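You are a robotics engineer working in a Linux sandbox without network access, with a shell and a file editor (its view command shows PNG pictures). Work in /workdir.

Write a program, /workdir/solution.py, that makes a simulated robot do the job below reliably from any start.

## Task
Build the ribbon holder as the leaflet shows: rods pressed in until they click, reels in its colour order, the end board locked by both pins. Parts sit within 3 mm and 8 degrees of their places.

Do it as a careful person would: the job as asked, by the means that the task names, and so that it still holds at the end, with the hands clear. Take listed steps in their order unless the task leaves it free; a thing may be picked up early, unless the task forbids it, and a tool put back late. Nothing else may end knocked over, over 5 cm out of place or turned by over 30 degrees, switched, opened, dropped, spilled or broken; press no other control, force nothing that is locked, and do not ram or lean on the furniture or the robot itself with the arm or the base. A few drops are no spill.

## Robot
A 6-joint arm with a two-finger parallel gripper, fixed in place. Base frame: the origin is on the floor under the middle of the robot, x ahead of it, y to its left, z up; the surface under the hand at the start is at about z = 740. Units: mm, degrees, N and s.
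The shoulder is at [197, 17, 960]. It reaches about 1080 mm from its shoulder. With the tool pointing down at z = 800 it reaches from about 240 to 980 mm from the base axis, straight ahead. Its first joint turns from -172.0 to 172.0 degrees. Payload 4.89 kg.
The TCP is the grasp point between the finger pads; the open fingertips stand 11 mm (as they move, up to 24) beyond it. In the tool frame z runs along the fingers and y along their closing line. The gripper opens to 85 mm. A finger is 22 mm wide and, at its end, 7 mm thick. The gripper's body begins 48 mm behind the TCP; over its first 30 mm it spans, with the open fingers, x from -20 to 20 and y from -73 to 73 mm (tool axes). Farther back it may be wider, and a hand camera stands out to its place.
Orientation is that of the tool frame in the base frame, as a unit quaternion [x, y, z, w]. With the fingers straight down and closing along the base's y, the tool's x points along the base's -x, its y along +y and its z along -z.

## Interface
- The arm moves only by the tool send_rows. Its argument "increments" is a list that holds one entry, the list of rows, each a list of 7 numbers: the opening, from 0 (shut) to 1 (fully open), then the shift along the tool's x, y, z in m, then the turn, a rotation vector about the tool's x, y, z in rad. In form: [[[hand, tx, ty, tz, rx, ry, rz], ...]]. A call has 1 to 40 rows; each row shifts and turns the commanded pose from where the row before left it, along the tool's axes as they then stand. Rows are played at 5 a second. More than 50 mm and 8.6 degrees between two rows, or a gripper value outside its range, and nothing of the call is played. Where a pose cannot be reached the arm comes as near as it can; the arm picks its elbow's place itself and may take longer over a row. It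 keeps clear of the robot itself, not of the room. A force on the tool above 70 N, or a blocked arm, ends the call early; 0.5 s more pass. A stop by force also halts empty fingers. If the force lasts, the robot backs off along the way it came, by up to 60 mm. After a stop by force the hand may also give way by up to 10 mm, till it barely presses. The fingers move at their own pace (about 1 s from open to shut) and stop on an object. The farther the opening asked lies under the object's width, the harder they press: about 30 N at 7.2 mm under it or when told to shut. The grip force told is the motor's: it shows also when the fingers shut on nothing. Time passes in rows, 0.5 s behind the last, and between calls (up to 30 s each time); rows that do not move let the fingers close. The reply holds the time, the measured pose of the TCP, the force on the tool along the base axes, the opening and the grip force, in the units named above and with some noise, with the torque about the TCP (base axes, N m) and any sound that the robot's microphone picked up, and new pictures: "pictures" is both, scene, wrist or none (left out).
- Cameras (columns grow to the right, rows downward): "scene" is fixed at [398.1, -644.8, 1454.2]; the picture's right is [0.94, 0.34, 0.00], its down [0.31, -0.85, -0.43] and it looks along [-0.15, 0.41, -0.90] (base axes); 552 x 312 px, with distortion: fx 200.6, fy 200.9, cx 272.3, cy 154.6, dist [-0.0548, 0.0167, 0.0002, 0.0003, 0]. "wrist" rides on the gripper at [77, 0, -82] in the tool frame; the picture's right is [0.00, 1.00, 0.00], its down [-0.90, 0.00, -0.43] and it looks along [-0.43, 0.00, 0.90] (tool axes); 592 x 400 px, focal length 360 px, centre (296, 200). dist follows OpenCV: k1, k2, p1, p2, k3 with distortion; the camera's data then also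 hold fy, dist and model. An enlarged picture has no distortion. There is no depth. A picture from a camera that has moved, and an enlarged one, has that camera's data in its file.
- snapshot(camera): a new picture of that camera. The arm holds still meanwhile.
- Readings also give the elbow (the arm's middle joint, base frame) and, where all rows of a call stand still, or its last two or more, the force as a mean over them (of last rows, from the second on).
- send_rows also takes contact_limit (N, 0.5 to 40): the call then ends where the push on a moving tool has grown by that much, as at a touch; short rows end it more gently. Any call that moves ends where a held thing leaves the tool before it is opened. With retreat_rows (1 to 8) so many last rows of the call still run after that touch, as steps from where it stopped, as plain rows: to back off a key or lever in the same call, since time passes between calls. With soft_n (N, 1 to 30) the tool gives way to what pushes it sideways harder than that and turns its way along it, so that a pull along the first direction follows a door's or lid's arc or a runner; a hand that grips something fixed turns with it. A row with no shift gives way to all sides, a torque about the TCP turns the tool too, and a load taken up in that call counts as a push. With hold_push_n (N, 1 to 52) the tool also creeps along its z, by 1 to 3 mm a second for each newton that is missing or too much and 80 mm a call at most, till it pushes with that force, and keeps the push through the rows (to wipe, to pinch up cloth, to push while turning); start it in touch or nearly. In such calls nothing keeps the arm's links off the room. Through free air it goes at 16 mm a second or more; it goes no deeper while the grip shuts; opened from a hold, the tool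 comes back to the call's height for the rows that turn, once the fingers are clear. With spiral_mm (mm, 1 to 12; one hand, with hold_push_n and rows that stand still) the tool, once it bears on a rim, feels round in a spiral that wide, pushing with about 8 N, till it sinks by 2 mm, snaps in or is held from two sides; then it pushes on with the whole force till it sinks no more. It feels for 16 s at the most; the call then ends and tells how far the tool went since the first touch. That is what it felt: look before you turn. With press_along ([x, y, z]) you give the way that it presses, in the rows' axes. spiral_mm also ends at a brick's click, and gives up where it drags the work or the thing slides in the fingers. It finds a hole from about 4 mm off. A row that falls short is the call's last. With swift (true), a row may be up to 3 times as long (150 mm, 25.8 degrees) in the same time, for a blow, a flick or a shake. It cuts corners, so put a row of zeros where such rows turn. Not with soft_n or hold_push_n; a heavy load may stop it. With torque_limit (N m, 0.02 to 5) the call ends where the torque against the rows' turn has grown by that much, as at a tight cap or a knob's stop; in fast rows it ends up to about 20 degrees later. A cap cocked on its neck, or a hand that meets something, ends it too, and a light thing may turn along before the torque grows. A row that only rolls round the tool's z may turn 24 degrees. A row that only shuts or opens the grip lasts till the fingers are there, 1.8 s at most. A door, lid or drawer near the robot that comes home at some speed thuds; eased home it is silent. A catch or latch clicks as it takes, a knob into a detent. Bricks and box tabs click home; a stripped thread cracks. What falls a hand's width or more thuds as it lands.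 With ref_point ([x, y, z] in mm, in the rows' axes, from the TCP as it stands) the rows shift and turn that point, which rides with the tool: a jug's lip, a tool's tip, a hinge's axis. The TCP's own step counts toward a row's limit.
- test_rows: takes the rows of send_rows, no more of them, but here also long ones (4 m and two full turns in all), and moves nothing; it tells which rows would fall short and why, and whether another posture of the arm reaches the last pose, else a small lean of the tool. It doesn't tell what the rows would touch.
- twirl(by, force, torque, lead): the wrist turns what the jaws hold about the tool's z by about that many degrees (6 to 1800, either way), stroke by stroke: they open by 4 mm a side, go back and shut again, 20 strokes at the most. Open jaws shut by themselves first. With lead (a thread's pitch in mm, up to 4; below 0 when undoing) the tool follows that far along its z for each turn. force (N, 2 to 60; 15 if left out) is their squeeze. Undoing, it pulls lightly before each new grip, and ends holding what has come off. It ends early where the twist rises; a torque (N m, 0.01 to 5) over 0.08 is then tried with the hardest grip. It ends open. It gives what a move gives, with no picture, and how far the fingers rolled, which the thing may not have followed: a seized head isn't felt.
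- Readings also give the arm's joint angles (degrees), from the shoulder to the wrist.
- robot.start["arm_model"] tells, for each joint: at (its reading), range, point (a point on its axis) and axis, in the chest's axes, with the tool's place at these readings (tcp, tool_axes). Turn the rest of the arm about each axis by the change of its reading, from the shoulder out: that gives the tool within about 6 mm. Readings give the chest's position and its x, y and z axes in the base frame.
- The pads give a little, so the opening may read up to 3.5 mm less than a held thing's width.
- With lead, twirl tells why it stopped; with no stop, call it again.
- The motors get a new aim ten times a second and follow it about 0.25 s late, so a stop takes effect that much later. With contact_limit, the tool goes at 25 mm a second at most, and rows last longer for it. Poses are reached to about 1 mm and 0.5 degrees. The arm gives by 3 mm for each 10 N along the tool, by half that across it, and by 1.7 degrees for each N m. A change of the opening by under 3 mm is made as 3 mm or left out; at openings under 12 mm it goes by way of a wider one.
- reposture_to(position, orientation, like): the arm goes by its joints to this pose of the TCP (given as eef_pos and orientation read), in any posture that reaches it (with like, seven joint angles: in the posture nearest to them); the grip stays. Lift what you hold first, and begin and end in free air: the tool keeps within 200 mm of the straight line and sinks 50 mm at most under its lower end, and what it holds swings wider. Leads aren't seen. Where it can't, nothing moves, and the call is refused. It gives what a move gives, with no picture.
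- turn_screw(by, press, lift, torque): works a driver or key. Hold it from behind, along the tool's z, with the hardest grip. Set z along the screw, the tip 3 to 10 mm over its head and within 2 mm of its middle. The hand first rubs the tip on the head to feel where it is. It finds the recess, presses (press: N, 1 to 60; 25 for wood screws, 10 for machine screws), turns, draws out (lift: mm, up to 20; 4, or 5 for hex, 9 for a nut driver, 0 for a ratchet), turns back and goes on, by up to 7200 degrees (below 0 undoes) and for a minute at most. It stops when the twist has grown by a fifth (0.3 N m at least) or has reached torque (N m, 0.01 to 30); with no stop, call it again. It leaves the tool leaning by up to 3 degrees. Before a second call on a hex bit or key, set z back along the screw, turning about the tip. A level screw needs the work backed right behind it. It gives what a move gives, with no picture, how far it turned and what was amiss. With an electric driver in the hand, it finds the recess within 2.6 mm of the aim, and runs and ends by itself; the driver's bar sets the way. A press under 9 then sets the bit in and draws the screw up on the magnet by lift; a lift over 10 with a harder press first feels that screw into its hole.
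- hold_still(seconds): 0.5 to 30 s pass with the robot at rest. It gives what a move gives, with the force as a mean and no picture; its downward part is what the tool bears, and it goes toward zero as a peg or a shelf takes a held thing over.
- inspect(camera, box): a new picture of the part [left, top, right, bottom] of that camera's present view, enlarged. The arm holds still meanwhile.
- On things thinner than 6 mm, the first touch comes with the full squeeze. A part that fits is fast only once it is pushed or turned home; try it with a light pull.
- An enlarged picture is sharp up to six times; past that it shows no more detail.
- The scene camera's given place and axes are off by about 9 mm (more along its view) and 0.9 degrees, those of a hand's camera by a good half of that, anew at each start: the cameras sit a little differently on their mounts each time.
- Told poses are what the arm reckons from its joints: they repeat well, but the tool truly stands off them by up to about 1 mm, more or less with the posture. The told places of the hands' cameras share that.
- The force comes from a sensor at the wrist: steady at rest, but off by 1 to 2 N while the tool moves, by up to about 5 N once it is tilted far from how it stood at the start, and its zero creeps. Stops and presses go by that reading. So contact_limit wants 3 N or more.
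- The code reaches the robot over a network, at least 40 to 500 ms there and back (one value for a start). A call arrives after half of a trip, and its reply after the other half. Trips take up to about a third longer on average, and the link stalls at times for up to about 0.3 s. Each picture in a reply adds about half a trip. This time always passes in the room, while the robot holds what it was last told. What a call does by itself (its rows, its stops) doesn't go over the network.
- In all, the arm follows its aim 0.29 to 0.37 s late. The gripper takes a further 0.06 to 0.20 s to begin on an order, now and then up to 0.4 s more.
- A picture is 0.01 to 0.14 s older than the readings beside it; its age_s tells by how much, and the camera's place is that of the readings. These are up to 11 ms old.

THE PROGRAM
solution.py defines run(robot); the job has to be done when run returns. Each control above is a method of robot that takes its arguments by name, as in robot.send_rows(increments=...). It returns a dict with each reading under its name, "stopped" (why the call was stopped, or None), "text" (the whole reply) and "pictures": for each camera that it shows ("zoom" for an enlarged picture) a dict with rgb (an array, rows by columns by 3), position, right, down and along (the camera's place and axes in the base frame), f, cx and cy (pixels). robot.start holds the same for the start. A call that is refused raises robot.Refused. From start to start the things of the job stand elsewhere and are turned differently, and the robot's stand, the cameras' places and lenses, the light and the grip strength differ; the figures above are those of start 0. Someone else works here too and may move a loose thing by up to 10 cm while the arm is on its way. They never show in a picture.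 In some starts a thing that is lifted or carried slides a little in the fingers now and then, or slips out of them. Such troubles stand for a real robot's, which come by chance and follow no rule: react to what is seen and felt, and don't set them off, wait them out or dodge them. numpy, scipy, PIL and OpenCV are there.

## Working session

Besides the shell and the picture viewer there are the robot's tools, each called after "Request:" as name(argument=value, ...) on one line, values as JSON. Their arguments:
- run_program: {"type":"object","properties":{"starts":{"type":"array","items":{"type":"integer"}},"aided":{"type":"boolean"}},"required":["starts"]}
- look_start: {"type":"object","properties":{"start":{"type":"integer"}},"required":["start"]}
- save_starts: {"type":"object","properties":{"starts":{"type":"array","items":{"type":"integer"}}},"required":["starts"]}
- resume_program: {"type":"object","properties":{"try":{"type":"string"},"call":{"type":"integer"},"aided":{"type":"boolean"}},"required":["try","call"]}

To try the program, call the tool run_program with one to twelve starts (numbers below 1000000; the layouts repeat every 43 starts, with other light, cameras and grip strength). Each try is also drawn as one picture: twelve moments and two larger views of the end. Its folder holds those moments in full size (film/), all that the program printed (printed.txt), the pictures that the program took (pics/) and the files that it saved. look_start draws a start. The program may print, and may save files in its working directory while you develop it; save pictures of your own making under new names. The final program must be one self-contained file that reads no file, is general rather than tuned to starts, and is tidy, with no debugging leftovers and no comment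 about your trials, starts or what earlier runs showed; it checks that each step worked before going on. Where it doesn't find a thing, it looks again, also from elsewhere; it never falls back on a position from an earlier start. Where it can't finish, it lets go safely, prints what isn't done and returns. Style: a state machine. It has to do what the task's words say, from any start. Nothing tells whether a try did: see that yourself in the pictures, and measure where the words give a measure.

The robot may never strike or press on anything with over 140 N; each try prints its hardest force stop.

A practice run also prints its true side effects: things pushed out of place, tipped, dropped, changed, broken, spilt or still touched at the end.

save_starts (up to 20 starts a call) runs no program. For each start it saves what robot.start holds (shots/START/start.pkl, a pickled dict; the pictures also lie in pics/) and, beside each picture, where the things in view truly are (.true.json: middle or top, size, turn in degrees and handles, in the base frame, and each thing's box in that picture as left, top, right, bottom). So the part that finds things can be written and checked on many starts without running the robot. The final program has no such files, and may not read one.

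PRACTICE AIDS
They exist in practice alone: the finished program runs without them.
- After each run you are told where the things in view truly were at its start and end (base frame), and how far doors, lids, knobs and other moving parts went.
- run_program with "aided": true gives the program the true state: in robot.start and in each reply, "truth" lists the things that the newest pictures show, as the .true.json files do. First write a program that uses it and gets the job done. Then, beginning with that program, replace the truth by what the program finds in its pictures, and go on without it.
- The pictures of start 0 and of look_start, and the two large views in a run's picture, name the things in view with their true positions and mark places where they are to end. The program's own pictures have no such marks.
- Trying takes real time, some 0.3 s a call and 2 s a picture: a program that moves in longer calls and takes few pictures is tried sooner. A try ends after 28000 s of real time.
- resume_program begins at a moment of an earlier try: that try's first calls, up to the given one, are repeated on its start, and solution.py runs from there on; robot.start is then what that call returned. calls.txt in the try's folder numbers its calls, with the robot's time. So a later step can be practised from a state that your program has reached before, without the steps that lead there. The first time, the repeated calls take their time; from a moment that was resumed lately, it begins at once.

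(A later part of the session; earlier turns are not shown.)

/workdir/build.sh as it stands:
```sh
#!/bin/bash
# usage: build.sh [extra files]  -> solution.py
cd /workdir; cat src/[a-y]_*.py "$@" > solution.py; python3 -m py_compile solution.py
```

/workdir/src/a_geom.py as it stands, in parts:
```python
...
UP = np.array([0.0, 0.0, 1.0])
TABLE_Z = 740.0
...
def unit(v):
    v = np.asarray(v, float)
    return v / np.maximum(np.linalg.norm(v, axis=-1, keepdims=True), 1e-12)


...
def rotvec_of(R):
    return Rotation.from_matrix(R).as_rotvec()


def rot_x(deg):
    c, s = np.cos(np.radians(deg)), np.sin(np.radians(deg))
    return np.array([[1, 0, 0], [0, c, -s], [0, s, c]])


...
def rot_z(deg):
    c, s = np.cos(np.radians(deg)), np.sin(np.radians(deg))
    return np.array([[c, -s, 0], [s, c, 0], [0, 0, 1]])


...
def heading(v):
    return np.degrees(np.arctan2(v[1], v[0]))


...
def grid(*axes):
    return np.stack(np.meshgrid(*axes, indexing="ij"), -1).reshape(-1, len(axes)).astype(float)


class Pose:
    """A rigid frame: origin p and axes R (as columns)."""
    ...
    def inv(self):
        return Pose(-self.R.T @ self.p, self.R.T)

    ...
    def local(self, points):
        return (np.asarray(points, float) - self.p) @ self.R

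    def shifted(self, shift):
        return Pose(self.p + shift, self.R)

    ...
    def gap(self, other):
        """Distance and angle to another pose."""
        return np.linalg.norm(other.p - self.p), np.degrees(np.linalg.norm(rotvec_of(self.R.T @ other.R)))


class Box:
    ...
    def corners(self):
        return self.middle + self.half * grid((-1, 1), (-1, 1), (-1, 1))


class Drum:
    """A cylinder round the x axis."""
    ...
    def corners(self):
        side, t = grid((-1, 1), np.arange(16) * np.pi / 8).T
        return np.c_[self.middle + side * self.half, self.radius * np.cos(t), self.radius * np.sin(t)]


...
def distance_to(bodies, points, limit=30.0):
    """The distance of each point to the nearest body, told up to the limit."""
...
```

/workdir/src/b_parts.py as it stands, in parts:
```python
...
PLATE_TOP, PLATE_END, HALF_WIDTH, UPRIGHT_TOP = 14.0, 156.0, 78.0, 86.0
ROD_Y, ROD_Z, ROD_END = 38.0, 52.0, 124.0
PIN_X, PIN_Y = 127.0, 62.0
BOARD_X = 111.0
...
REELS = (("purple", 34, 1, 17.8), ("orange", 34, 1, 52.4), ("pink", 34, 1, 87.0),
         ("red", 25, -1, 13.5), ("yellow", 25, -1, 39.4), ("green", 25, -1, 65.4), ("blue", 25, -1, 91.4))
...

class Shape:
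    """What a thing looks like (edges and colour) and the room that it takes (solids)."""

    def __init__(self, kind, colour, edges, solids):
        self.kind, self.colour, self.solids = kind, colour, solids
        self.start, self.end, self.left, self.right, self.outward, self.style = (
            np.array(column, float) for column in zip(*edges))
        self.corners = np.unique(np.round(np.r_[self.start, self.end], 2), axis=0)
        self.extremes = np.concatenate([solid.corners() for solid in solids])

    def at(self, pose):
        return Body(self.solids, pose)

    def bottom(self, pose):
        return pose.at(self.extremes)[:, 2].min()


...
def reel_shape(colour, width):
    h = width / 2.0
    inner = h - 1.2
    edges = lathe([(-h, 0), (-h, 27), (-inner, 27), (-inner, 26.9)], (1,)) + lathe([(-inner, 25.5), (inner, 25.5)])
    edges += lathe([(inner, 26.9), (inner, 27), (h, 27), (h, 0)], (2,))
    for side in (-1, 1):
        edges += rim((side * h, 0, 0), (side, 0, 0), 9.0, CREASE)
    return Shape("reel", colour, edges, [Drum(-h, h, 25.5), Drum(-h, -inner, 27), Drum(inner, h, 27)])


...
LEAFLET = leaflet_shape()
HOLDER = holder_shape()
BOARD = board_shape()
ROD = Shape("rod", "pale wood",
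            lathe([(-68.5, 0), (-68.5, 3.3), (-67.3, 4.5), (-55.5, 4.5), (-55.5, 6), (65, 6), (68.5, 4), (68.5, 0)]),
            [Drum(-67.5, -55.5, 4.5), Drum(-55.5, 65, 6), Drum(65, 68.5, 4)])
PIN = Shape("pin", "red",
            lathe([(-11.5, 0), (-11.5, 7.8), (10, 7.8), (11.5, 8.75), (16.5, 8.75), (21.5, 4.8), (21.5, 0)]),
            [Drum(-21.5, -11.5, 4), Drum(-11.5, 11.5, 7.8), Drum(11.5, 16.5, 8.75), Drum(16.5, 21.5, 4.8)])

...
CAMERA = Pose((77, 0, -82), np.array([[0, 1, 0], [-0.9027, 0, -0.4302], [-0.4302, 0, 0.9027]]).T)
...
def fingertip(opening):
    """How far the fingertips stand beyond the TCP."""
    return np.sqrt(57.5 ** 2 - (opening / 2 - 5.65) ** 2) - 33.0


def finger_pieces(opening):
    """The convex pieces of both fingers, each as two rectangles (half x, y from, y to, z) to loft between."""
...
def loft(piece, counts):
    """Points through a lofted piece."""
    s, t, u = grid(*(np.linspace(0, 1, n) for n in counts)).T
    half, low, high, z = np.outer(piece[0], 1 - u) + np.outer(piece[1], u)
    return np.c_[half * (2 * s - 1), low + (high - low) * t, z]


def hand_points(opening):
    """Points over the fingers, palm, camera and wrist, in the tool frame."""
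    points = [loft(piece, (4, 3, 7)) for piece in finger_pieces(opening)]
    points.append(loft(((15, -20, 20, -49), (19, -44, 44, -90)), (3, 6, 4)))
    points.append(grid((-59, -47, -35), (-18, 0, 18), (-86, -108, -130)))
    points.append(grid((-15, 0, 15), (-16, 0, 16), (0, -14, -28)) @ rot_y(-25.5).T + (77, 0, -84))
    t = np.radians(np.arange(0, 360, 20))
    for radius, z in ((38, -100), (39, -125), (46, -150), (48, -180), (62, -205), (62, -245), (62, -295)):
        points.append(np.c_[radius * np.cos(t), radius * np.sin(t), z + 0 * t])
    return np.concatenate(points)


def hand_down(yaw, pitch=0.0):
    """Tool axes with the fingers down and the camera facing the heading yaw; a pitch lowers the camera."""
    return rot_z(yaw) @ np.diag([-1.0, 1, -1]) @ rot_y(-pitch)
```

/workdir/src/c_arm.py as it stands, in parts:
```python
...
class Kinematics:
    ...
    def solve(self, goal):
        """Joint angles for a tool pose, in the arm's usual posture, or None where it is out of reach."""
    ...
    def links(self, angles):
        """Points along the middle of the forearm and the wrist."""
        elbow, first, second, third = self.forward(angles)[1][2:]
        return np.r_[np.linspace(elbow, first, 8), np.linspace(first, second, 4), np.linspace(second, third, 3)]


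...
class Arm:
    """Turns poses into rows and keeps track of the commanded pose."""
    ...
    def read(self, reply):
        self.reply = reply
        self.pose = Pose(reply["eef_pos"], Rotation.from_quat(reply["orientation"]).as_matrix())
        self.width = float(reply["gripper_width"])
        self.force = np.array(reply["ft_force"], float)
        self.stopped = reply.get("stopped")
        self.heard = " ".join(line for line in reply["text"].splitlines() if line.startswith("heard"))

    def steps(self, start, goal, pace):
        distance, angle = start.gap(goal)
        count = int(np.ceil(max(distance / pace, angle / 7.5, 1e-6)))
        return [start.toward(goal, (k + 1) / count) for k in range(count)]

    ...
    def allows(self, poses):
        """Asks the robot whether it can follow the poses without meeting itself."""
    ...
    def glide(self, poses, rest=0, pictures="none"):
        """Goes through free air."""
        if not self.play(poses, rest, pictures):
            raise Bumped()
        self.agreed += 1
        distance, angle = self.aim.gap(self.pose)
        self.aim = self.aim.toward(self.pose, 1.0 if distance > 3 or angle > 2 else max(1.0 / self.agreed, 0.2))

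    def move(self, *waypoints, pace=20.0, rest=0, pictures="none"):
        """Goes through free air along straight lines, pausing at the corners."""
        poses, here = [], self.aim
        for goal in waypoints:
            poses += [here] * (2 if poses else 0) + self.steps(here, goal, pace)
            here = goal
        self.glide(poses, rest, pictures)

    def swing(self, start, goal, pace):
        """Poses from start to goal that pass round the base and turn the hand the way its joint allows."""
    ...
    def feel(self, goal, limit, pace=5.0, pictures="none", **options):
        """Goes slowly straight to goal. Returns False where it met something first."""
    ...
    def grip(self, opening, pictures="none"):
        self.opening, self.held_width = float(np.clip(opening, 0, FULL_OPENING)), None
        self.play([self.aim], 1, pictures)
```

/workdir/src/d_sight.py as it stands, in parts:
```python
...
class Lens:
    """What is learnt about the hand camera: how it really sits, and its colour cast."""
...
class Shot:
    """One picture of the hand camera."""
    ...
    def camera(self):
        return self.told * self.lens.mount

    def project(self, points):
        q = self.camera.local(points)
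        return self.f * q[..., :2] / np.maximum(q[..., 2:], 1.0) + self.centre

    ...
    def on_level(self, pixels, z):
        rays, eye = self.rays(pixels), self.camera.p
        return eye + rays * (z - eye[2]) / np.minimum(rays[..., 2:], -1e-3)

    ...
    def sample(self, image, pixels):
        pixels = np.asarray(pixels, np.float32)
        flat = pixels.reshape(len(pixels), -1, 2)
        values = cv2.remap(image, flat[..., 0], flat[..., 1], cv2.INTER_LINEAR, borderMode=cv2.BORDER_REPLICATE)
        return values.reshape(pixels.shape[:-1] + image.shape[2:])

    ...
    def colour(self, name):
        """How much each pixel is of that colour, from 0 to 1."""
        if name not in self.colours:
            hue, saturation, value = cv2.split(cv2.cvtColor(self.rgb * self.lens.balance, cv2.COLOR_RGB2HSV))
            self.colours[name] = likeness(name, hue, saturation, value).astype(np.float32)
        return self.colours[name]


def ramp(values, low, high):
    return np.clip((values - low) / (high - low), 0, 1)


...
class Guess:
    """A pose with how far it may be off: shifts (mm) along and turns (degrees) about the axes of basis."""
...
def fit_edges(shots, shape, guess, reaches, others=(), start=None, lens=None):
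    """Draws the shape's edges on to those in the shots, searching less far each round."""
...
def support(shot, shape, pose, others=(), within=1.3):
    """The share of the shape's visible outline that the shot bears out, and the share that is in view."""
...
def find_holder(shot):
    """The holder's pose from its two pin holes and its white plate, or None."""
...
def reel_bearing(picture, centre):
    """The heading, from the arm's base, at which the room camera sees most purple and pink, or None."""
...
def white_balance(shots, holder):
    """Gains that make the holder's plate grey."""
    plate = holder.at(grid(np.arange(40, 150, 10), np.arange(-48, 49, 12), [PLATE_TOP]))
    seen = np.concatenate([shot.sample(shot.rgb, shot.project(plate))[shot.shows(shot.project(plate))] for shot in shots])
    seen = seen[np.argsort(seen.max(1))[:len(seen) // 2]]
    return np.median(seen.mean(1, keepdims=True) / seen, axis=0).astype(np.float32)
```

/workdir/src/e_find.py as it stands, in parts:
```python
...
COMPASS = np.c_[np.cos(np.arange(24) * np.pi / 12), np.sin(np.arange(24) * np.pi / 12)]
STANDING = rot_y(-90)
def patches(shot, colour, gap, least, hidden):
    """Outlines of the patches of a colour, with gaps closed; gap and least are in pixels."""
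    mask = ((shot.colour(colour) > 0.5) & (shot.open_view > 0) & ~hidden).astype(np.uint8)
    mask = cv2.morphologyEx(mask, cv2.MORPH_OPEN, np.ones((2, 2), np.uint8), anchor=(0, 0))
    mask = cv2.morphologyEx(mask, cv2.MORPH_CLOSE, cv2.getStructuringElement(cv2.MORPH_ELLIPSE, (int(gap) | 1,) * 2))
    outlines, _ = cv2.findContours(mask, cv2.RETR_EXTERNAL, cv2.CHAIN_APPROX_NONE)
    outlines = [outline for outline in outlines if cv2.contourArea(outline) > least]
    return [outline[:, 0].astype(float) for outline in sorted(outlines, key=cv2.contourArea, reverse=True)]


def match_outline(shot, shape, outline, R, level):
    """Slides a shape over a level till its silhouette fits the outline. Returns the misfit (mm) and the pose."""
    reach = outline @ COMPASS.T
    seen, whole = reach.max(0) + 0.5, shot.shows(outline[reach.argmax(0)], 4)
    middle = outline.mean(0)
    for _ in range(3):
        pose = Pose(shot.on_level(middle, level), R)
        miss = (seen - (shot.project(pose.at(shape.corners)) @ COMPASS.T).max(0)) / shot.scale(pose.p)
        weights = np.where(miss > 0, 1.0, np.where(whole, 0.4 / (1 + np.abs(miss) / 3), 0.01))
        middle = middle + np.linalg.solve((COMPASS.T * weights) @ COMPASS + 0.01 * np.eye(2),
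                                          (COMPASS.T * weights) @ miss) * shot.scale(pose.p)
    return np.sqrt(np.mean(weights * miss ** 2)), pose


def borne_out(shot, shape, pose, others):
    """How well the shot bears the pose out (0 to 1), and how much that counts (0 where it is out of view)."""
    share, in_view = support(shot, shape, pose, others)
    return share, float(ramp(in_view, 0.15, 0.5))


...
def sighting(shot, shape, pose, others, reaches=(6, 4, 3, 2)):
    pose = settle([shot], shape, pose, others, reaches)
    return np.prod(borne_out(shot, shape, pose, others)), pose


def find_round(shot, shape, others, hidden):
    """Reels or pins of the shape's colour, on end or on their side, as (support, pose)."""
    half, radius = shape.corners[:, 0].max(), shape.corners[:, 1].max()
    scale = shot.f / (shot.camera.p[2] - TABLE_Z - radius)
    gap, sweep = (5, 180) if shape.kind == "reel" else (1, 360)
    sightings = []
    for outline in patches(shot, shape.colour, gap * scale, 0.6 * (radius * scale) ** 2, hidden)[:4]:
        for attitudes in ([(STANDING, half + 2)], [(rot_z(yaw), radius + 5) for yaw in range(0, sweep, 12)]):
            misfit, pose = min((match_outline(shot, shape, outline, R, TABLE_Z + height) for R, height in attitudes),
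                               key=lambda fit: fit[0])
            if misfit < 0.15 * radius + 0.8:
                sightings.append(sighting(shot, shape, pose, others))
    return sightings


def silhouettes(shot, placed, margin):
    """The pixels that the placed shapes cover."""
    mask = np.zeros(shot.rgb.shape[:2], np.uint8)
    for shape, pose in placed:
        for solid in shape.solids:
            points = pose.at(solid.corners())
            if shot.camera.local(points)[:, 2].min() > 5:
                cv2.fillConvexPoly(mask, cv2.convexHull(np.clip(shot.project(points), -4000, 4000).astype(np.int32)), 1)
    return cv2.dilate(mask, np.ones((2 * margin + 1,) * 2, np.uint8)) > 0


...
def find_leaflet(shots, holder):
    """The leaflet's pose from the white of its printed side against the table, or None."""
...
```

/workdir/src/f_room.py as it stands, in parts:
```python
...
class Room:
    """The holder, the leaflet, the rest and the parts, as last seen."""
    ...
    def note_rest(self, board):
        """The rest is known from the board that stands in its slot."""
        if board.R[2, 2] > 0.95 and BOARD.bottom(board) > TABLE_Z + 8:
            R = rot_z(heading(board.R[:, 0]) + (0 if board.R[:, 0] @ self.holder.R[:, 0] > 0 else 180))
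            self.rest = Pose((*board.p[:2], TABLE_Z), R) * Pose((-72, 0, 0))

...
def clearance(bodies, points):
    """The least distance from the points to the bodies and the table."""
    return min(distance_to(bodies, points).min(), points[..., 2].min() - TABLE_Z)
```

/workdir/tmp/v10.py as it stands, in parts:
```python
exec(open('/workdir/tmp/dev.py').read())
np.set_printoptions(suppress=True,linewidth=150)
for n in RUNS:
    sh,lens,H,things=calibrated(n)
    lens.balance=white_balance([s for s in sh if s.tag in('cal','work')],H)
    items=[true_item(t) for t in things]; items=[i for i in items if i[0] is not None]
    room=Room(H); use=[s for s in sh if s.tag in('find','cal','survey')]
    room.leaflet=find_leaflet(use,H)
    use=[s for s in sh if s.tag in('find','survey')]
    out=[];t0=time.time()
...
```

View /workdir/tmp/o.png

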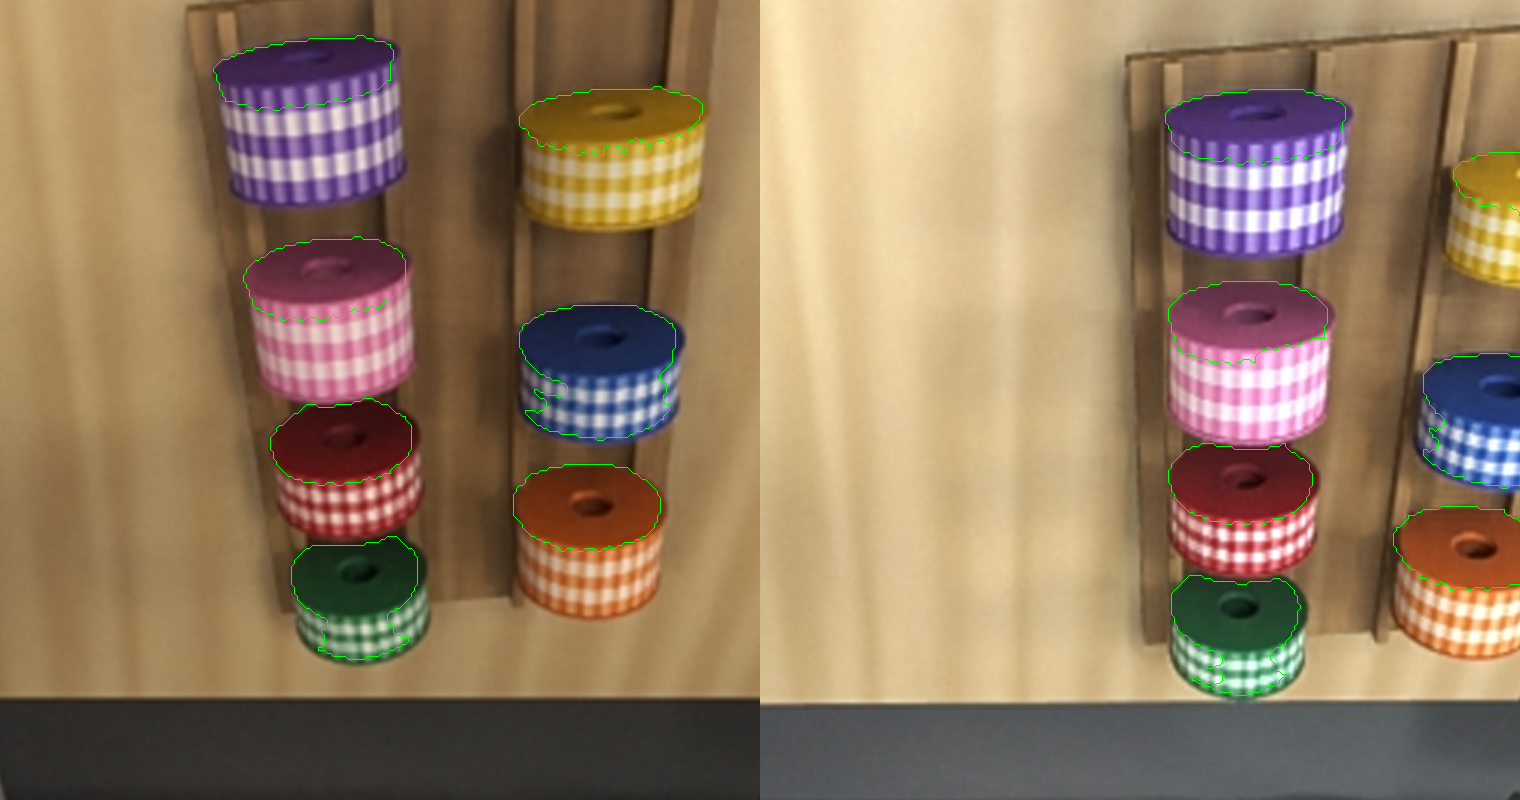

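```bash
cd /workdir && python3 - <<'EOF'
s=open('/workdir/src/e_find.py').read()
a=s.index('def match_outline'); b=s.index('def borne_out')
s=s[:a]+'''def match_surface(shot, shape, pose, maps, span):
    """Slides a round part over the picture, by up to span, to where its colours fit. Returns the score and the shift."""
    points, normals, areas, woven = shape.skin
    weights = areas * np.maximum((normals * unit(pose.local(shot.camera.p) - points)).sum(1) - 0.1, 0)
    points, woven, weights = points[weights > 0], woven[weights > 0], weights[weights > 0]
    scale = shot.scale(pose.p)
    outline = shot.project(pose.at(shape.corners))
    hull = outline[(outline @ COMPASS.T).argmax(0)] + 0.12 * shape.radius * scale * COMPASS
    ring = np.r_[hull, (hull + np.roll(hull, 1, 0)) / 2]
    shifts = grid(*[np.linspace(-span, span, 17)] * 2)[:, None] * scale
    inside = shot.sample(maps, shot.project(pose.at(points)) + shifts)[:, np.arange(len(points)), woven]
    scores = inside @ weights / weights.sum() - 1.5 * shot.sample(maps, ring + shifts)[..., 2].mean(1)
    return scores.max(), shifts[scores.argmax(), 0]


def surface_maps(shot, colour, scale):
    """For each pixel: how well it does for a plain face, for ribbon, and how badly for the part's surroundings."""
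    plain = shot.colour(colour)
    saturation = 1 - shot.rgb.min(2) / (shot.rgb.max(2) + 8)
    kernel = np.ones((int(8 * scale) | 1,) * 2, np.uint8)
    checks = ramp(cv2.morphologyEx(saturation, cv2.MORPH_CLOSE, kernel) - cv2.morphologyEx(saturation, cv2.MORPH_OPEN, kernel),
                  0.1, 0.22)
    maps = np.dstack([plain, np.maximum(checks, 0.4 * plain), plain]).astype(np.float32)
    unseen = shot.open_view == 0
    unseen[[0, -1]] = unseen[:, [0, -1]] = True
    maps[unseen] = (0.5, 0.5, 0)
    return maps


'''+s[b:]
a=s.index('def find_round'); b=s.index('def silhouettes')
s=s[:a]+'''def find_round(shot, shape, others, hidden):
    """Reels or pins of the shape's colour, on end or on their side, as (support, pose)."""
    half, radius = shape.corners[:, 0].max(), shape.radius
    scale = shot.f / (shot.camera.p[2] - TABLE_Z - radius)
    sweep, most = (180, 12) if shape.kind == "reel" else (360, 22)
    outlines = [outline for outline in patches(shot, shape.colour, 1, 0.3 * (radius * scale) ** 2, hidden)
                if cv2.contourArea(outline.astype(np.float32)) < most * (radius * scale) ** 2]
    maps = surface_maps(shot, shape.colour, scale) if outlines else None
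    sightings = []
    for outline in outlines[:3]:
        middle = outline.mean(0)
        for level, attitudes in ((half + 2, [STANDING]), (radius + 5, [rot_z(yaw) for yaw in range(0, sweep, 12)])):
            place = shot.on_level(middle, TABLE_Z + level)
            (score, shift), R = max(((match_surface(shot, shape, Pose(place, R), maps, 0.9 * radius), R) for R in attitudes),
                                    key=lambda fit: fit[0][0])
            if score > 0.55:
                share, pose = sighting(shot, shape, Pose(shot.on_level(middle + shift, TABLE_Z + level), R), others)
                sightings.append((share * min(1.0, score / 0.75), pose))
    return sightings


'''+s[b:]
s=s.replace("    mask = cv2.morphologyEx(mask, cv2.MORPH_OPEN, np.ones((2, 2), np.uint8), anchor=(0, 0))\n","    mask = cv2.medianBlur(mask, 3)\n")
open('/workdir/src/e_find.py','w').write(s)
s=open('/workdir/src/b_parts.py').read()
s=s.replace('''    def __init__(self, kind, colour, edges, solids):
        self.kind, self.colour, self.solids = kind, colour, solids
''','''    def __init__(self, kind, colour, edges, solids, skin=None):
        self.kind, self.colour, self.solids, self.skin = kind, colour, solids, skin
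''')
s=s.replace('''for solid in solids])
''','''for solid in solids])
        self.radius = self.corners[:, 1].max()
''',1)
s=s.replace('''class Shape:''','''def skin(start, end, radius, woven):
    """Spots over a cylinder's faces and wall: points, normals, areas and whether each is ribbon."""
    spots, axis = [], np.array([1.0, 0, 0])
    for t in np.arange(16) * np.pi / 8:
        out = np.array([0, np.cos(t), np.sin(t)])
        for x, side in ((start, -1), (end, 1)):
            spots += [(x * axis + share * radius * out, side * axis, radius / 4, 0) for share in (0.5, 0.85)]
        spots += [(x * axis + 0.95 * radius * out, out, (end - start) / 4, woven) for x in np.linspace(start + 3, end - 3, 4)]
    return [np.array(column) for column in zip(*spots)]


class Shape:''')
s=s.replace('''    return Shape("reel", colour, edges, [Drum(-h, h, 25.5), Drum(-h, -inner, 27), Drum(inner, h, 27)])''','''    solids = [Drum(-h, h, 25.5), Drum(-h, -inner, 27), Drum(inner, h, 27)]
    return Shape("reel", colour, edges, solids, skin(-h, h, 27, 1))''')
s=s.replace("Drum(16.5, 21.5, 4.8)])","Drum(16.5, 21.5, 4.8)],\n            skin(-11.5, 18, 7.8, 0))")
open('/workdir/src/b_parts.py','w').write(s)
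EOF
python3 tmp/v10.py
```

```text
0 10s bo1 2/0 re3 1/1 re3 2/1 re4 1/0 re4 3/2 re4 2/0 re3 2/1 re4 2/1 pi3 3/1 pi2 1/1 ro2 8/1[-5. -4. -6.] ro2 12/2[ -5.  -5. -10.]
2 10s bo2 1/0 re2 1/1 re2 2/0 re3 2/1 re2 5/2 re3 2/0 re1 5/1 re2 2/0 pi4 1/1 pi3 1/1 ro4 2/2[-0. -0.  2.] ro3 2/2[ 0. -1.  2.]
4 9s bo2 3/1 re2 1/0 reel:NONE re3 2/1 re3 4/1 re4 2/0 re2 3/3 re2 5/2 pi2 2/1 pi2 6/89 ro2 11/1[-5.  4.  9.] ro2 6/1[-1.  1.  5.]
6 8s bo1 3/1 re3 5/0 re2 5/0 re3 5/2 re2 2/1 re2 5/1 re2 3/2 re3 8/1 pi2 4/1 pi2 4/1 ro2 56/3[-27. -47. -16.] ro1 389/87[-362.  141.  -25.]
8 9s bo2 1/1 re3 1/1 re3 1/0 re3 0/0 re3 2/1 re3 1/0 re2 2/0 re3 1/0 pi2 1/1 pi2 2/1 ro2 13/1[  1.  -4. -12.] ro2 12/1[  3.  -3. -11.]
9 9s bo1 2/0 re2 2/1 re2 4/0 re3 3/1 re3 4/2 re2 3/1 re3 9/1 re3 6/1 pi3 1/0 pi1 3/0 ro2 14/2[  5.  -3. -13.] ro2 19/1[ -4.  -7. -17.]
11 8s bo1 3/0 re2 4/1 re1 3/1 re3 5/2 re1 4/1 re2 5/1 re1 6/1 re3 7/2 pi3 2/1 pi2 3/2 ro3 4/3[-4.  2. -1.] ro2 3/2[ 2.  2. -1.]
14 9s bo2 1/0 re3 1/1 re2 3/1 re3 1/1 re3 2/1 re3 1/1 re2 2/1 re3 2/0 pi2 0/1 pi2 1/1 ro2 16/2[ -6.  -7. -13.] ro2 8/1[-3. -5. -6.]
22 9s bo2 3/0 re2 2/1 re3 2/0 re2 2/1 re2 1/2 re4 2/1 re2 3/2 re3 2/1 pi3 2/2 pi2 2/1 ro3 5/2[5. 0. 3.] ro2 7/1[-0. -5. -5.]
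28 9s bo1 0/1 re2 3/1 re1 2/1 re1 4/2 re2 10/2 re3 3/1 re1 21/89 re3 4/2 pi2 2/1 pi2 2/3 ro3 1/0[1. 0. 1.] ro3 7/1[-6. -0.  3.]
29 9s bo2 1/1 re3 2/1 re3 1/0 re3 1/0 re3 1/0 re2 1/1 re3 2/1 re3 1/0 pi3 1/0 pi2 1/1 ro2 9/1[-9.  1.  2.] ro2 0/2[0. 0. 0.]
36 9s bo1 1/1 re3 1/1 re3 2/0 re3 1/0 re3 1/0 re3 1/0 re3 2/0 re4 2/0 pi2 2/1 pi2 3/1 ro2 1/1[ 1.  0. -1.] ro2 5/1[ 3. -0. -5.]
```

```bash
cd /workdir && cat > src/g_holds.py <<'EOF'


# ---------------------------------------------------------------- the steps and the ways to hold their parts

class Step:
    """One part of the leaflet, with its place in the holder's frame."""

    def __init__(self, name, shape, place):
        self.name, self.shape, self.place = name, shape, place
        self.thing, self.tries = None, 0


def leaflet_steps():
    sides = ((1, "far"), (-1, "near"))
    pin_axes = np.array([[0, 0, 1], [0, -1, 0], [1, 0, 0]], float)
    return ([Step(name + " rod", ROD, Pose((ROD_END - 68.5, side * ROD_Y, ROD_Z))) for side, name in sides]
            + [Step(colour + " reel", reel_shape(colour, width), Pose((x, side * ROD_Y, ROD_Z)))
               for colour, width, side, x in REELS]
            + [Step("end board", BOARD, Pose((BOARD_X, 0, PLATE_TOP + 36)))]
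            + [Step(name + " pin", PIN, Pose((PIN_X, side * PIN_Y, PLATE_TOP + 11.5), pin_axes)) for side, name in sides])


# kind: the opening on the part, before taking it, and after letting it go
OPENINGS = {"rod": (12, 34, 24), "reel": (54, 70, 60), "board": (12, 30, 20), "pin": (17, 34, 25)}


def hold(kind, R, point, depth, turned=False):
    """The tool's pose in the part's frame, with the fingertips that far past a point of the part."""
    return Pose(point + (depth - fingertip(OPENINGS[kind][0])) * R[:, 2], R @ rot_z(180 * turned))


def holds(kind):
    """The ways to hold a part, as (cost, tool pose in the part's frame)."""
    if kind == "rod":
        return [(abs(pitch) / 10 + 3 * turned + (depth < 8) + abs(x + 5) / 6, hold(kind, hand_down(180, pitch), (x, 0, 0), depth, turned))
                for pitch, depth, x, turned in grid((0, 12, -12, 25), (8.5, 4.5, 2.5), (-5, 15), (0, 1))]
    if kind == "reel":
        return [(abs(pitch - 22) / 8 + 3 * turned + (12 - depth) / 2 + x / 2, hold(kind, hand_down(180, pitch), (x, 0, 0), depth, turned))
                for pitch, depth, x, turned in grid((6, 14, 22, 30, 38, 46), (12, 7), (2, 4.5), (0, 1))]
    if kind == "board":
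        return [(abs(pitch) / 10 + abs(y) / 10 + (19 - depth) / 2, hold(kind, hand_down(90, pitch), (0, y, 36 - depth), 0))
                for pitch, depth, y in grid((0, 10, -10, 20, -20, 30, -30, 38, -38, 45, -45), (19, 15), (0, 8, -8))]
    return [(abs(lean - 18) / 6 + 3 * turned + z / 2 + (x + 2) / 3, hold(kind, hand_down(180, 90 - lean), (x, 0, z), 0, turned))
            for lean, x, z, turned in grid((12, 18, 24, 32, 45), (-2, 2, 6), (0, 1.5, 3, 4.5), (0, 1))]


def squared(axis, toward):
    """Axes with x along axis and z as near to toward as can be."""
    y = unit(np.cross(toward, axis))
    return np.c_[axis, y, np.cross(axis, y)]


def likenesses(thing, holder):
    """The poses that a part might as well be said to have, as (cost, pose)."""
    kind, pose = thing.shape.kind, thing.pose
    if kind == "board":
        return [(0.5 * (R[:, 0] @ holder.R[:, 0] > 0), Pose(pose.p, R)) for R in (pose.R, pose.R @ rot_z(180))]
    found = []
    for axis in (pose.R[:, 0], -pose.R[:, 0])[:1 + (kind == "reel")]:
        standing = abs(axis[2]) > 0.7
        R = squared(axis, holder.R[:, 0] if standing else UP)
        backward = 0 if standing else 1.5 * (1 - axis @ holder.R[:, 0])
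        rolls = np.arange(-165, 181, 15) if standing else np.arange(-20, 21, 10)
        found += [(backward + abs(roll) / (50 if standing else 6), Pose(pose.p, R @ rot_x(roll))) for roll in rolls]
    return found


def mountings(step):
    """The poses, in the holder's frame, in which a part may be put in its place, the best first."""
    kind, outward = step.shape.kind, -np.sign(step.place.p[1])
    if kind == "board":
        return [step.place * Pose(R=rot_z(flip)) for flip in (180, 0)]
    rolls = {"rod": (0, 12, -12), "reel": (10, 0, 20, -10), "pin": (0, 12, -12, 24, -24)}[kind]
    return [step.place * Pose(R=rot_x(outward * roll)) for roll in rolls]


def way_in(step):
    """Shifts from a part's place, in the holder's frame: where it is measured, and where it starts going in."""
    if step.shape.kind == "pin":
        return np.array([12.0, 0, 20]), np.array([0.0, 0, 14])
    if step.shape.kind == "board":
        return np.array([28.0, 0, 14]), np.array([25.0, 0, 4])
    ahead = 17.0 if step.shape.kind == "rod" else ROD_END + step.shape.corners[:, 0].max() + 4 - step.place.p[0]
    return np.array([ahead + 8, 0, 0]), np.array([ahead, 0, 0])


def viewpoint(target, distance, yaw, pitch):
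    """The tool pose that has the target a little above the middle of the hand camera's picture."""
    R = hand_down(yaw, pitch)
    return Pose(target - R @ (distance * CAMERA.R @ unit((0, -0.1, 1)) + CAMERA.p), R)
EOF
python3 - <<'EOF'
s=open('/workdir/src/b_parts.py').read()
s=s.replace("points = [loft(piece, (4, 3, 7)) for piece in finger_pieces(opening)]","points = [loft(piece, (4, 2, 9) if k % 6 < 2 else (4, 2, 5)) for k, piece in enumerate(finger_pieces(opening))]")
open('/workdir/src/b_parts.py','w').write(s)
EOF
cat > src/h_job.py <<'EOF'


# ---------------------------------------------------------------- the job

class NoWay(Exception):
    """The arm has no clear way to a pose."""


class Job:
    """A state machine: each state is a method that returns the next state."""

    def __init__(self, robot):
        self.arm, self.lens = Arm(robot), Lens()
        self.steps, self.room = leaflet_steps(), None
        self.step = self.thing = self.held = self.mounting = None
        self.last_seen, self.views = None, 0

    def run(self):
        state = self.seek_holder
        while state is not None:
            try:
                state = state()
            except Slipped:
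                state = self.after_slip
            except (Bumped, NoWay):
                state = self.after_bump

    # ------------------------------------------------------------ moving and looking

    def shot(self):
        return Shot(self.arm.reply["pictures"]["wrist"], self.arm.pose, self.arm.width, self.lens)

    def hand(self):
        """Points over the hand and what it holds, in the tool frame."""
        points = hand_points(self.arm.width)
        return points if self.held is None else np.r_[points, self.held.at(self.thing.shape.extremes)]

    def arm_fits(self, pose):
        angles = self.arm.kinematics.solve(pose)
        if angles is None or self.room.leaflet is None:
            return angles is not None
        return LEAFLET.at(self.room.leaflet).distance(self.arm.kinematics.links(angles)).min() > 65

    def route(self, goal, then=()):
        """Poses that lead up, across at the lowest clear height and down to the goal, or None."""
        arm, start, bodies, points = self.arm, self.arm.aim, self.room.bodies(), self.hand()
        if not self.arm_fits(goal):
            return None
        refusals = 0
        for height in np.arange(min(start.p[2], goal.p[2]), max(start.p[2], goal.p[2], 1080) + 20, 20):
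            first, last = (Pose((*pose.p[:2], max(pose.p[2], height)), pose.R) for pose in (start, goal))
            across = arm.swing(first, last, 40)
            swept = (pose.at(points) for pose in [first] + across)
            if not all(clearance(bodies, hand) > 14 and hand[:, 2].min() > TABLE_Z + 55 for hand in swept):
                continue
            up = arm.steps(start, first, 25) + [first] if first.p[2] > start.p[2] + 0.5 else []
            down = [last, last] + arm.steps(last, goal, 25) if last.p[2] > goal.p[2] + 0.5 else []
            if all(clearance(bodies, pose.at(points)) > 1 for pose in down) and all(map(self.arm_fits, across[::2])):
                if arm.allows(up + across + down + list(then)):
                    return up + across + down
                refusals += 1
                if refusals == 3:
                    break
        return None

    def go(self, goal, pictures="none"):
        poses = self.route(goal)
        if poses is None:
            raise NoWay()
        self.arm.glide(poses, 1, pictures)

    def look_at(self, target, distance, yaws, pitches=(5, 20, -12, 35)):
        """A shot of the target from the first of these directions that the arm can take, or None."""
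        facing = heading(-self.room.holder.R[:, 0])
        bodies = self.room.bodies()
        for yaw in yaws:
            for pitch in pitches:
                goal = viewpoint(target, distance, facing + yaw, pitch)
                poses = self.route(goal) if clearance(bodies, goal.at(self.hand())) > 25 else None
                if poses is not None:
                    self.arm.glide(poses, 1, "wrist")
                    return self.shot()
        return None

    # ------------------------------------------------------------ planning

    def mounting_for(self, held, margin):
        """How the present part, so held, goes into its place with the hand clear of all else; or None."""
        bodies, holder = self.room.bodies(self.thing), self.room.holder
        on, _, off = OPENINGS[self.step.shape.kind]
        outside, entry = way_in(self.step)
        for mounting in mountings(self.step):
            tools = [holder * mounting.shifted(shift) * held.inv() for shift in (0, entry / 4, entry / 2, entry, outside)]
            checks = [(tools[0], off)] + [(tool, on) for tool in tools]
            if all(clearance(bodies, tool.at(hand_points(opening))) > margin for tool, opening in checks):
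                if self.arm_fits(tools[0]) and self.arm_fits(tools[-1]):
                    return mounting
        return None

    def grasps(self):
        """Yields (pose of the part, hold) for the ways to take the present part that also serve to mount it."""
        kind, bodies = self.thing.shape.kind, self.room.bodies(self.thing)
        on, wide, _ = OPENINGS[kind]
        ways, shut, spread = holds(kind), hand_points(on), hand_points(wide)
        options = sorted(((a + b, pose, k) for a, pose in likenesses(self.thing, self.room.holder)
                          for k, (b, _) in enumerate(ways)), key=lambda option: option[0])
        for margin, tight in ((4.0, 1.2), (1.0, 0.3)):
            mountable = {}
            for _, pose, k in options:
                tool = pose * ways[k][1]
                if tool.R[2, 2] > -0.66 or abs(tool.R[2, 1]) > 0.4 or mountable.get(k) is False:
                    continue
                swept = np.concatenate([tool.at(shut)] + [tool.at(spread) + rise * UP for rise in (0, 12, 28, 48)])
                if swept[:, 2].min() < TABLE_Z + 0.8 or distance_to(bodies, swept).min() < margin:
                    continue
                if k not in mountable:
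                    mountable[k] = self.mounting_for(ways[k][1].inv(), tight) is not None
                if mountable[k] and self.arm_fits(tool):
                    yield pose, ways[k][1]

    # ------------------------------------------------------------ states: getting to know the room

    def seek_holder(self):
        arm, centre = self.arm, self.arm.kinematics.centre
        bearing = reel_bearing(arm.reply["pictures"]["scene"], centre)
        bearing = heading(arm.pose.p - centre) if bearing is None else bearing
        for reach, aside in grid((500, 620), (0, -35, 35, -70, 70)):
            goal = Pose(centre + rot_z(bearing + aside) @ (reach, 0, 1050), hand_down(bearing + aside))
            poses = arm.swing(arm.aim, goal, 40)
            if arm.allows(poses):
                arm.glide(poses, 1, "wrist")
                shot = self.shot()
                holder = find_holder(shot)
                if holder is not None:
                    self.room, self.overview = Room(Pose((*holder.p[:2], TABLE_Z), holder.R)), [shot]
                    return self.calibrate
        return self.finish

    def calibrate(self):
        """Looks at the holder from several sides, to learn its pose and how the camera sits."""
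        room, shots = self.room, self.overview
        shots += [self.look_at(room.holder.at((65, 90, 0)), 460, (-80, -50, 0))]
        room.leaflet = find_leaflet([shot for shot in shots if shot], room.holder)
        middle = room.holder.at((65, 0, 30))
        for yaw, pitches in ((-55, (5, 15)), (0, (-15, -5)), (55, (5, -5)), (0, (25, 15))):
            shots.append(self.look_at(middle, 290, (yaw, 0.6 * yaw), pitches))
        shots.append(self.look_at(middle, 230, (0,), (0, 10)))
        shots[:] = [shot for shot in shots if shot]
        guess = Guess(room.holder, (15, 15, 4), (0.1, 0.1, 3))
        room.holder = fit_edges(shots[1:], HOLDER, guess, (16, 12, 9, 6, 4, 3, 2, 2), lens=self.lens)
        self.lens.balance = white_balance(shots, room.holder)
        for shot in shots:
            shot.colours.clear()
        return self.survey

    def survey(self):
        room = self.room
        views = (((-200, -30), 370, (0, -30, 30)), ((230, 60), 380, (0, -40, -80)), ((390, 0), 380, (-85, -120, -50, 180)))
        shots = [self.look_at(room.holder.at((*spot, 30)), distance, yaws, (-5, 10, 25)) for spot, distance, yaws in views]
        shots = [shot for shot in shots if shot]
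        room.leaflet = find_leaflet(self.overview + shots, room.holder) or room.leaflet
        board = room.discover(BOARD, shots)
        if board is not None:
            room.note_rest(board.pose)
        for step in sorted(self.steps, key=lambda step: step.shape.kind != "reel"):
            if step.shape is not BOARD:
                room.discover(step.shape, self.overview[:1] + shots)
        return self.next_step

    # ------------------------------------------------------------ states: taking a part

    def next_step(self):
        self.step = next((step for step in self.steps if step.thing is None), None)
        if self.step is None:
            return self.finish
        self.step.tries += 1
        return self.locate if self.step.tries <= 8 else self.finish

    def locate(self):
        """Takes a close look, from the side, at where the part was last seen."""
        room, shape = self.room, self.step.shape
        self.thing = next((thing for thing in room.loose if thing.shape is shape), None)
        if self.thing is None:
            return self.search
        self.views += 1
        side = 1 if self.views % 2 else -1
        yaws = {"board": (-50, -130, 50, 0), "reel": (-35, 35, 0, -70)}.get(shape.kind, (-75, 75, -110, -40, 0, 180))
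        shot = self.look_at(self.thing.pose.p, 215, yaws)
        return self.approach if shot is None or room.confirm(self.thing, shot) else self.lose(shot)

    def lose(self, shot):
        """The part is not where it was: look for it in that shot, else elsewhere."""
        self.room.loose.remove(self.thing)
        self.last_seen = self.thing.pose.p
        return self.next_step if self.room.discover(self.step.shape, [shot]) else self.search

    def search(self):
        """Looks over the table, outward from where the part was last seen."""
        room, shape = self.room, self.step.shape
        near = room.holder.at((-200 if shape.kind == "reel" else 330, 0, 0)) if self.last_seen is None else self.last_seen
        near = np.array([*near[:2], TABLE_Z + 20])
        spots = room.holder.at(grid((-380, -170, 40, 250, 460), (-150, 110), [20]))
        views = [(near, 320, -20), (near, 320, -100), (near, 320, 60)]
        views += [(spot, 340, 0) for spot in sorted(spots, key=lambda spot: np.linalg.norm(spot - near))]
        shots, self.last_seen = [], None
        for spot, distance, yaw in views:
            shot = self.look_at(spot, distance, yaw + np.array([0, -40, 40, -90, 90, 180]))
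            shots = shots[-1:] + [shot] * (shot is not None)
            if shot is not None and room.discover(shape, shots):
                return self.next_step
        return self.finish

    def approach(self):
        """Goes to just above the part and looks again, till the hand stands right."""
        arm, thing = self.arm, self.thing
        if thing.shape is ROD and (self.room.rest or self.room.holder).R[:, 0] @ thing.pose.R[:, 0] < 0:
            thing.pose = thing.pose * Pose(R=rot_z(180))
        arm.opening = OPENINGS[thing.shape.kind][1]
        for _, (pose, grasp) in zip(range(25), self.grasps()):
            tool = pose * grasp
            above = tool.shifted(48 * UP)
            poses = self.route(above, arm.steps(above, tool, 8))
            if poses is not None:
                break
        else:
            return self.finish
        self.grasp = thing.pose.inv() * tool
        for _ in range(3):
            arm.glide(poses, 1, "wrist")
            shot, before = self.shot(), thing.pose
            if not self.room.confirm(thing, shot):
                return self.lose(shot)
            tool = thing.pose * self.grasp
            if tool.shifted(48 * UP).gap(arm.pose)[0] < 5:
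                break
            poses = arm.steps(arm.aim, tool.shifted(48 * UP), 10)
        self.held = grasp.inv()
        self.tool = tool
        return self.take

    def take(self):
        arm, kind, held = self.arm, self.thing.shape.kind, self.held
        self.held = None
        above = self.tool.shifted(42 * UP)
        arm.move(above)
        if not arm.feel(self.tool, 5):
            arm.move(above)
            return self.next_step
        arm.grip(0)
        if abs(arm.width - (OPENINGS[kind][0] - 1)) > 3.5:
            arm.grip(OPENINGS[kind][1])
            arm.move(above)
            return self.next_step
        self.room.loose.remove(self.thing)
        self.held, arm.held_width = held, arm.width
        arm.move(arm.aim.shifted(22 * UP), pace=8)
        return self.carry

    # ------------------------------------------------------------ states: mounting it

    def tool_at(self, shift):
        """The tool pose that has the held part at that shift from its place."""
        return self.seen_holder * self.mounting.shifted(np.array(shift, float)) * self.held.inv()

    def measure(self, shot):
        """Finds in one shot how the part lies in the fingers, and the holder behind it. Returns the support."""
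        shape, tool = self.thing.shape, shot.tool
        guess = Guess(tool * self.held, (5, 1.5, 5), (0.7, 8, 0.7), tool.R)
        pose = fit_edges([shot], shape, guess, (12, 8, 5, 3, 2))
        share = borne_out(shot, shape, pose, [])[0]
        self.held = tool.inv() * pose
        others = [thing.body for thing in self.room.mounted] + [shape.at(pose)]
        guess = Guess(self.room.holder, (0.7, 0.7, 0.5), (0.05, 0.05, 0.15))
        self.seen_holder = fit_edges([shot], HOLDER, guess, (4, 3, 2), others)
        return share

    def carry(self):
        """Brings the part before its place and measures it there."""
        self.seen_holder = self.room.holder
        self.mounting = self.mounting_for(self.held, 1.2) or self.mounting_for(self.held, 0.0)
        self.go(self.tool_at(way_in(self.step)[0]), "wrist")
        self.measure(self.shot())
        return getattr(self, "fit_" + self.step.shape.kind)

    def fit_rod(self):
        arm = self.arm
        arm.move(self.tool_at(way_in(self.step)[1]))
        arm.feel(self.tool_at((7, 0, 0)), 6)
        arm.feel(self.tool_at((-5, 0, 0)), 26, 3)
        return self.let_go

    def fit_reel(self):
        arm = self.arm
        arm.move(self.tool_at(way_in(self.step)[1]))
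        arm.feel(self.tool_at((0, 0, 0)), 8)
        return self.let_go

    def fit_board(self):
        arm = self.arm
        entry = way_in(self.step)[1]
        arm.move(self.tool_at(entry))
        arm.feel(self.tool_at(entry - (0, 0, 8)), 4, 1.5)
        arm.move(self.tool_at((entry[0], 0, 0.4)))
        arm.feel(self.tool_at((0, 0, 0.4)), 10, 3)
        return self.let_go

    def fit_pin(self):
        arm = self.arm
        arm.move(self.tool_at(way_in(self.step)[1]))
        arm.feel(self.tool_at((0, 0, 6)), 6, 2)
        arm.feel(self.tool_at((0, 0, -7)), 26, 2)
        return self.let_go

    def let_go(self):
        arm = self.arm
        arm.move(arm.pose)
        self.thing.pose, self.thing.shots, self.held = arm.pose * self.held, [], None
        arm.grip(OPENINGS[self.step.shape.kind][2])
        arm.move(arm.aim * Pose((0, 0, -45)), pace=10)
        self.room.mounted.append(self.thing)
        self.step.thing = self.thing
        return self.check

    def check(self):
        shot = self.look_at(self.thing.pose.p, 215, (0,))
        self.room.confirm(self.thing, shot)
        return self.next_step

    def after_slip(self):
        self.held, self.last_seen = None, self.arm.pose.p
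        return self.search

    def after_bump(self):
        return self.finish

    def finish(self):
        missing = [step.name for step in self.steps if step.thing is None]
        print("Not done: " + ", ".join(missing) if missing else "The ribbon holder is built.")
        return None


def run(robot):
    Job(robot).run()
EOF
cat > tmp/tail.py <<'EOF'


# ---- development only
import pickle, time, re
np.set_printoptions(suppress=True, linewidth=200, precision=1)
_LOG = []; _out = open('trace.txt', 'w')
def say(*a):
    print(*a, file=_out, flush=True)
_run = run
def run(robot):
    job = Job(robot); now = {'state': ''}
    def traced(name):
        f = getattr(Job, name)
        def g(self):
            now['state'] = name; t0 = time.process_time()
            say(f"[{self.arm.reply['time_s']:.0f}s c{calls[0]}] {name} {self.step.name if self.step else ''}")
            try:
                return f(self)
            except Exception as e:
                say('   EXC', type(e).__name__, self.arm.stopped, self.arm.heard); raise
        g.__name__ = name
        setattr(Job, name, g)
    calls = [0]
    for n in ('send_rows', 'test_rows', 'snapshot', 'inspect', 'hold_still'):
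        def wrapped(f=getattr(robot, n), n=n, **k):
            calls[0] += 1
            r = f(**k)
            if n == 'send_rows' and (r.get('stopped') or 'heard' in r['text'] or 'contact_limit' in k or 'hold_push_n' in k):
                H = job.room.holder if job.room else Pose()
                say('     rows', len(k['increments'][0]), 'lim', k.get('contact_limit'), 'tcp', H.local(r['eef_pos']), 'F', np.array(r['ft_force']) @ H.R, 'w', r['gripper_width'], (r.get('stopped') or '')[:110], [l for l in r['text'].splitlines() if l.startswith(('heard', 'spiral', 'felt'))])
            return r
        setattr(robot, n, wrapped)
    import inspect as _i
    for name, f in list(vars(Job).items()):
        if callable(f) and len(_i.signature(f).parameters) == 1 and name not in ('run', 'shot', 'hand', 'grasps', '__init__'):
            traced(name)
    _shot = Job.shot
    def shot(self):
        r = self.arm.reply; p = dict(r['pictures']['wrist']); p['rgb'] = cv2.imencode('.png', p['rgb'])[1]
        room = self.room
        _LOG.append(dict(tag=now['state'], step=self.step.name if self.step else '', pic=p, eef=r['eef_pos'], quat=r['orientation'], width=r['gripper_width'], truth=r.get('truth'), call=calls[0],
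                         mount=(self.lens.mount.p, self.lens.mount.R), balance=self.lens.balance, held=None if self.held is None else (self.held.p, self.held.R),
                         holder=room and (room.holder.p, room.holder.R), things=room and [(t.shape.kind, t.shape.colour, t.pose.p, t.pose.R, t in room.mounted) for t in room.loose + room.mounted]))
        return _shot(self)
    Job.shot = shot
    def truth_near(p, kind):
        ts = [t for t in job.arm.reply.get('truth') or [] if kind in t['name'] and 'rest' not in t['name'] and 'cradle' not in t['name']]
        if not ts: return ''
        t = min(ts, key=lambda t: np.linalg.norm(np.array(t['centre']) - p))
        return f"true-est {(np.array(t['centre']) - p) @ job.room.holder.R} tilt {t['tilt']}"
    _confirm = Room.confirm
    def confirm(self, thing, shot):
        b = thing.pose; ok = _confirm(self, thing, shot)
        say('     confirm', ok, thing.shape.kind, self.holder.local(thing.pose.p), 'moved', np.round(b.gap(thing.pose), 1), 'axis', (thing.pose.R[:, 0] @ self.holder.R * 57.3), truth_near(thing.pose.p, thing.shape.kind))
        return ok
    Room.confirm = confirm
    _discover = Room.discover
    def discover(self, shape, shots):
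        t = _discover(self, shape, shots)
        say('     discover', shape.kind, shape.colour, t and (self.holder.local(t.pose.p), len(t.shots), (t.pose.R[:, 0] @ self.holder.R * 57.3)))
        return t
    Room.discover = discover
    _measure = Job.measure
    def measure(self, shot):
        b = self.held; r = _measure(self, shot)
        say('     measure', np.round(r, 2), 'shift', self.held.p - b.p, 'turn', np.degrees(rotvec_of(self.held.R @ b.R.T)), 'holder', self.room.holder.local(self.seen_holder.at((100, 0, 30))) - (100, 0, 30), 'w', self.arm.width, truth_near((shot.tool * self.held).p, self.thing.shape.kind))
        return r
    Job.measure = measure
    try:
        job.run()
    finally:
        pickle.dump(_LOG, open('log.pkl', 'wb'))
        say('cpu', time.process_time())
EOF
./build.sh tmp/tail.py
```

```text
(no output)
```

Request:
run_program(starts=[7], aided=true)

```text
start 7: the program ran to its end; ended at 260 s after 160 calls; force stops 0; side effects: none; picture: runs/015_start7/film.png
truly, at the start (base frame, mm): locking pin middle [416.0, 227.0, 761.0], turned -9.0 degrees; locking pin middle [468.0, 91.0, 766.0], turned -86.0 degrees; end board middle [416.0, 3.0, 791.0], turned -86.0 degrees; red ribbon reel middle [465.0, 646.0, 776.0], turned 160.0 degrees; yellow ribbon reel middle [357.0, 566.0, 776.0], turned 160.0 degrees; green ribbon reel middle [478.0, 705.0, 776.0], turned 160.0 degrees; blue ribbon reel middle [373.0, 636.0, 776.0], turned 160.0 degrees; purple ribbon reel middle [439.0, 527.0, 776.0], turned 160.0 degrees; orange ribbon reel middle [388.0, 707.0, 776.0], turned 160.0 degrees; pink ribbon reel middle [452.0, 589.0, 776.0], turned 160.0 degrees; holder rod middle [356.0, 98.0, 771.0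], turned 92.0 degrees; holder rod middle [408.0, 102.0, 771.0], turned 92.0 degrees; rod rest middle [411.0, 75.0, 755.0], turned -86.0 degrees; ribbon holder leaflet middle [738.0, 305.0, 873.0], turned -97.0 degrees
truly, at the end (base frame, mm): locking pin middle [416.0, 227.0, 761.0], turned -9.0 degrees; locking pin middle [468.0, 91.0, 766.0], turned -86.0 degrees; end board middle [416.0, 3.0, 791.0], turned -86.0 degrees; red ribbon reel middle [387.0, 433.0, 791.0], turned 1.0 degrees; yellow ribbon reel middle [387.0, 407.0, 791.0], turned 0.0 degrees; green ribbon reel middle [387.0, 339.0, 791.0], turned 1.0 degrees; blue ribbon reel middle [373.0, 636.0, 776.0], turned -15.0 degrees; purple ribbon reel middle [463.0, 432.0, 791.0], turned 179.0 degrees; orange ribbon reel middle [463.0, 398.0, 791.0], turned 179.0 degrees; pink ribbon reel middle [463.0, 363.0, 791.0], turned 179.0 degrees; holder rod middle [463.0, 393.0, 792.0], turned 1.0 degrees; holder rod middle [387.0, 393.0, 792.0], turned 172.0 degrees; reel cradle middle [416.0, 627.0, 748.0], turned -103.0 degrees
Not done: blue reel, end board, far pin, near pin
```

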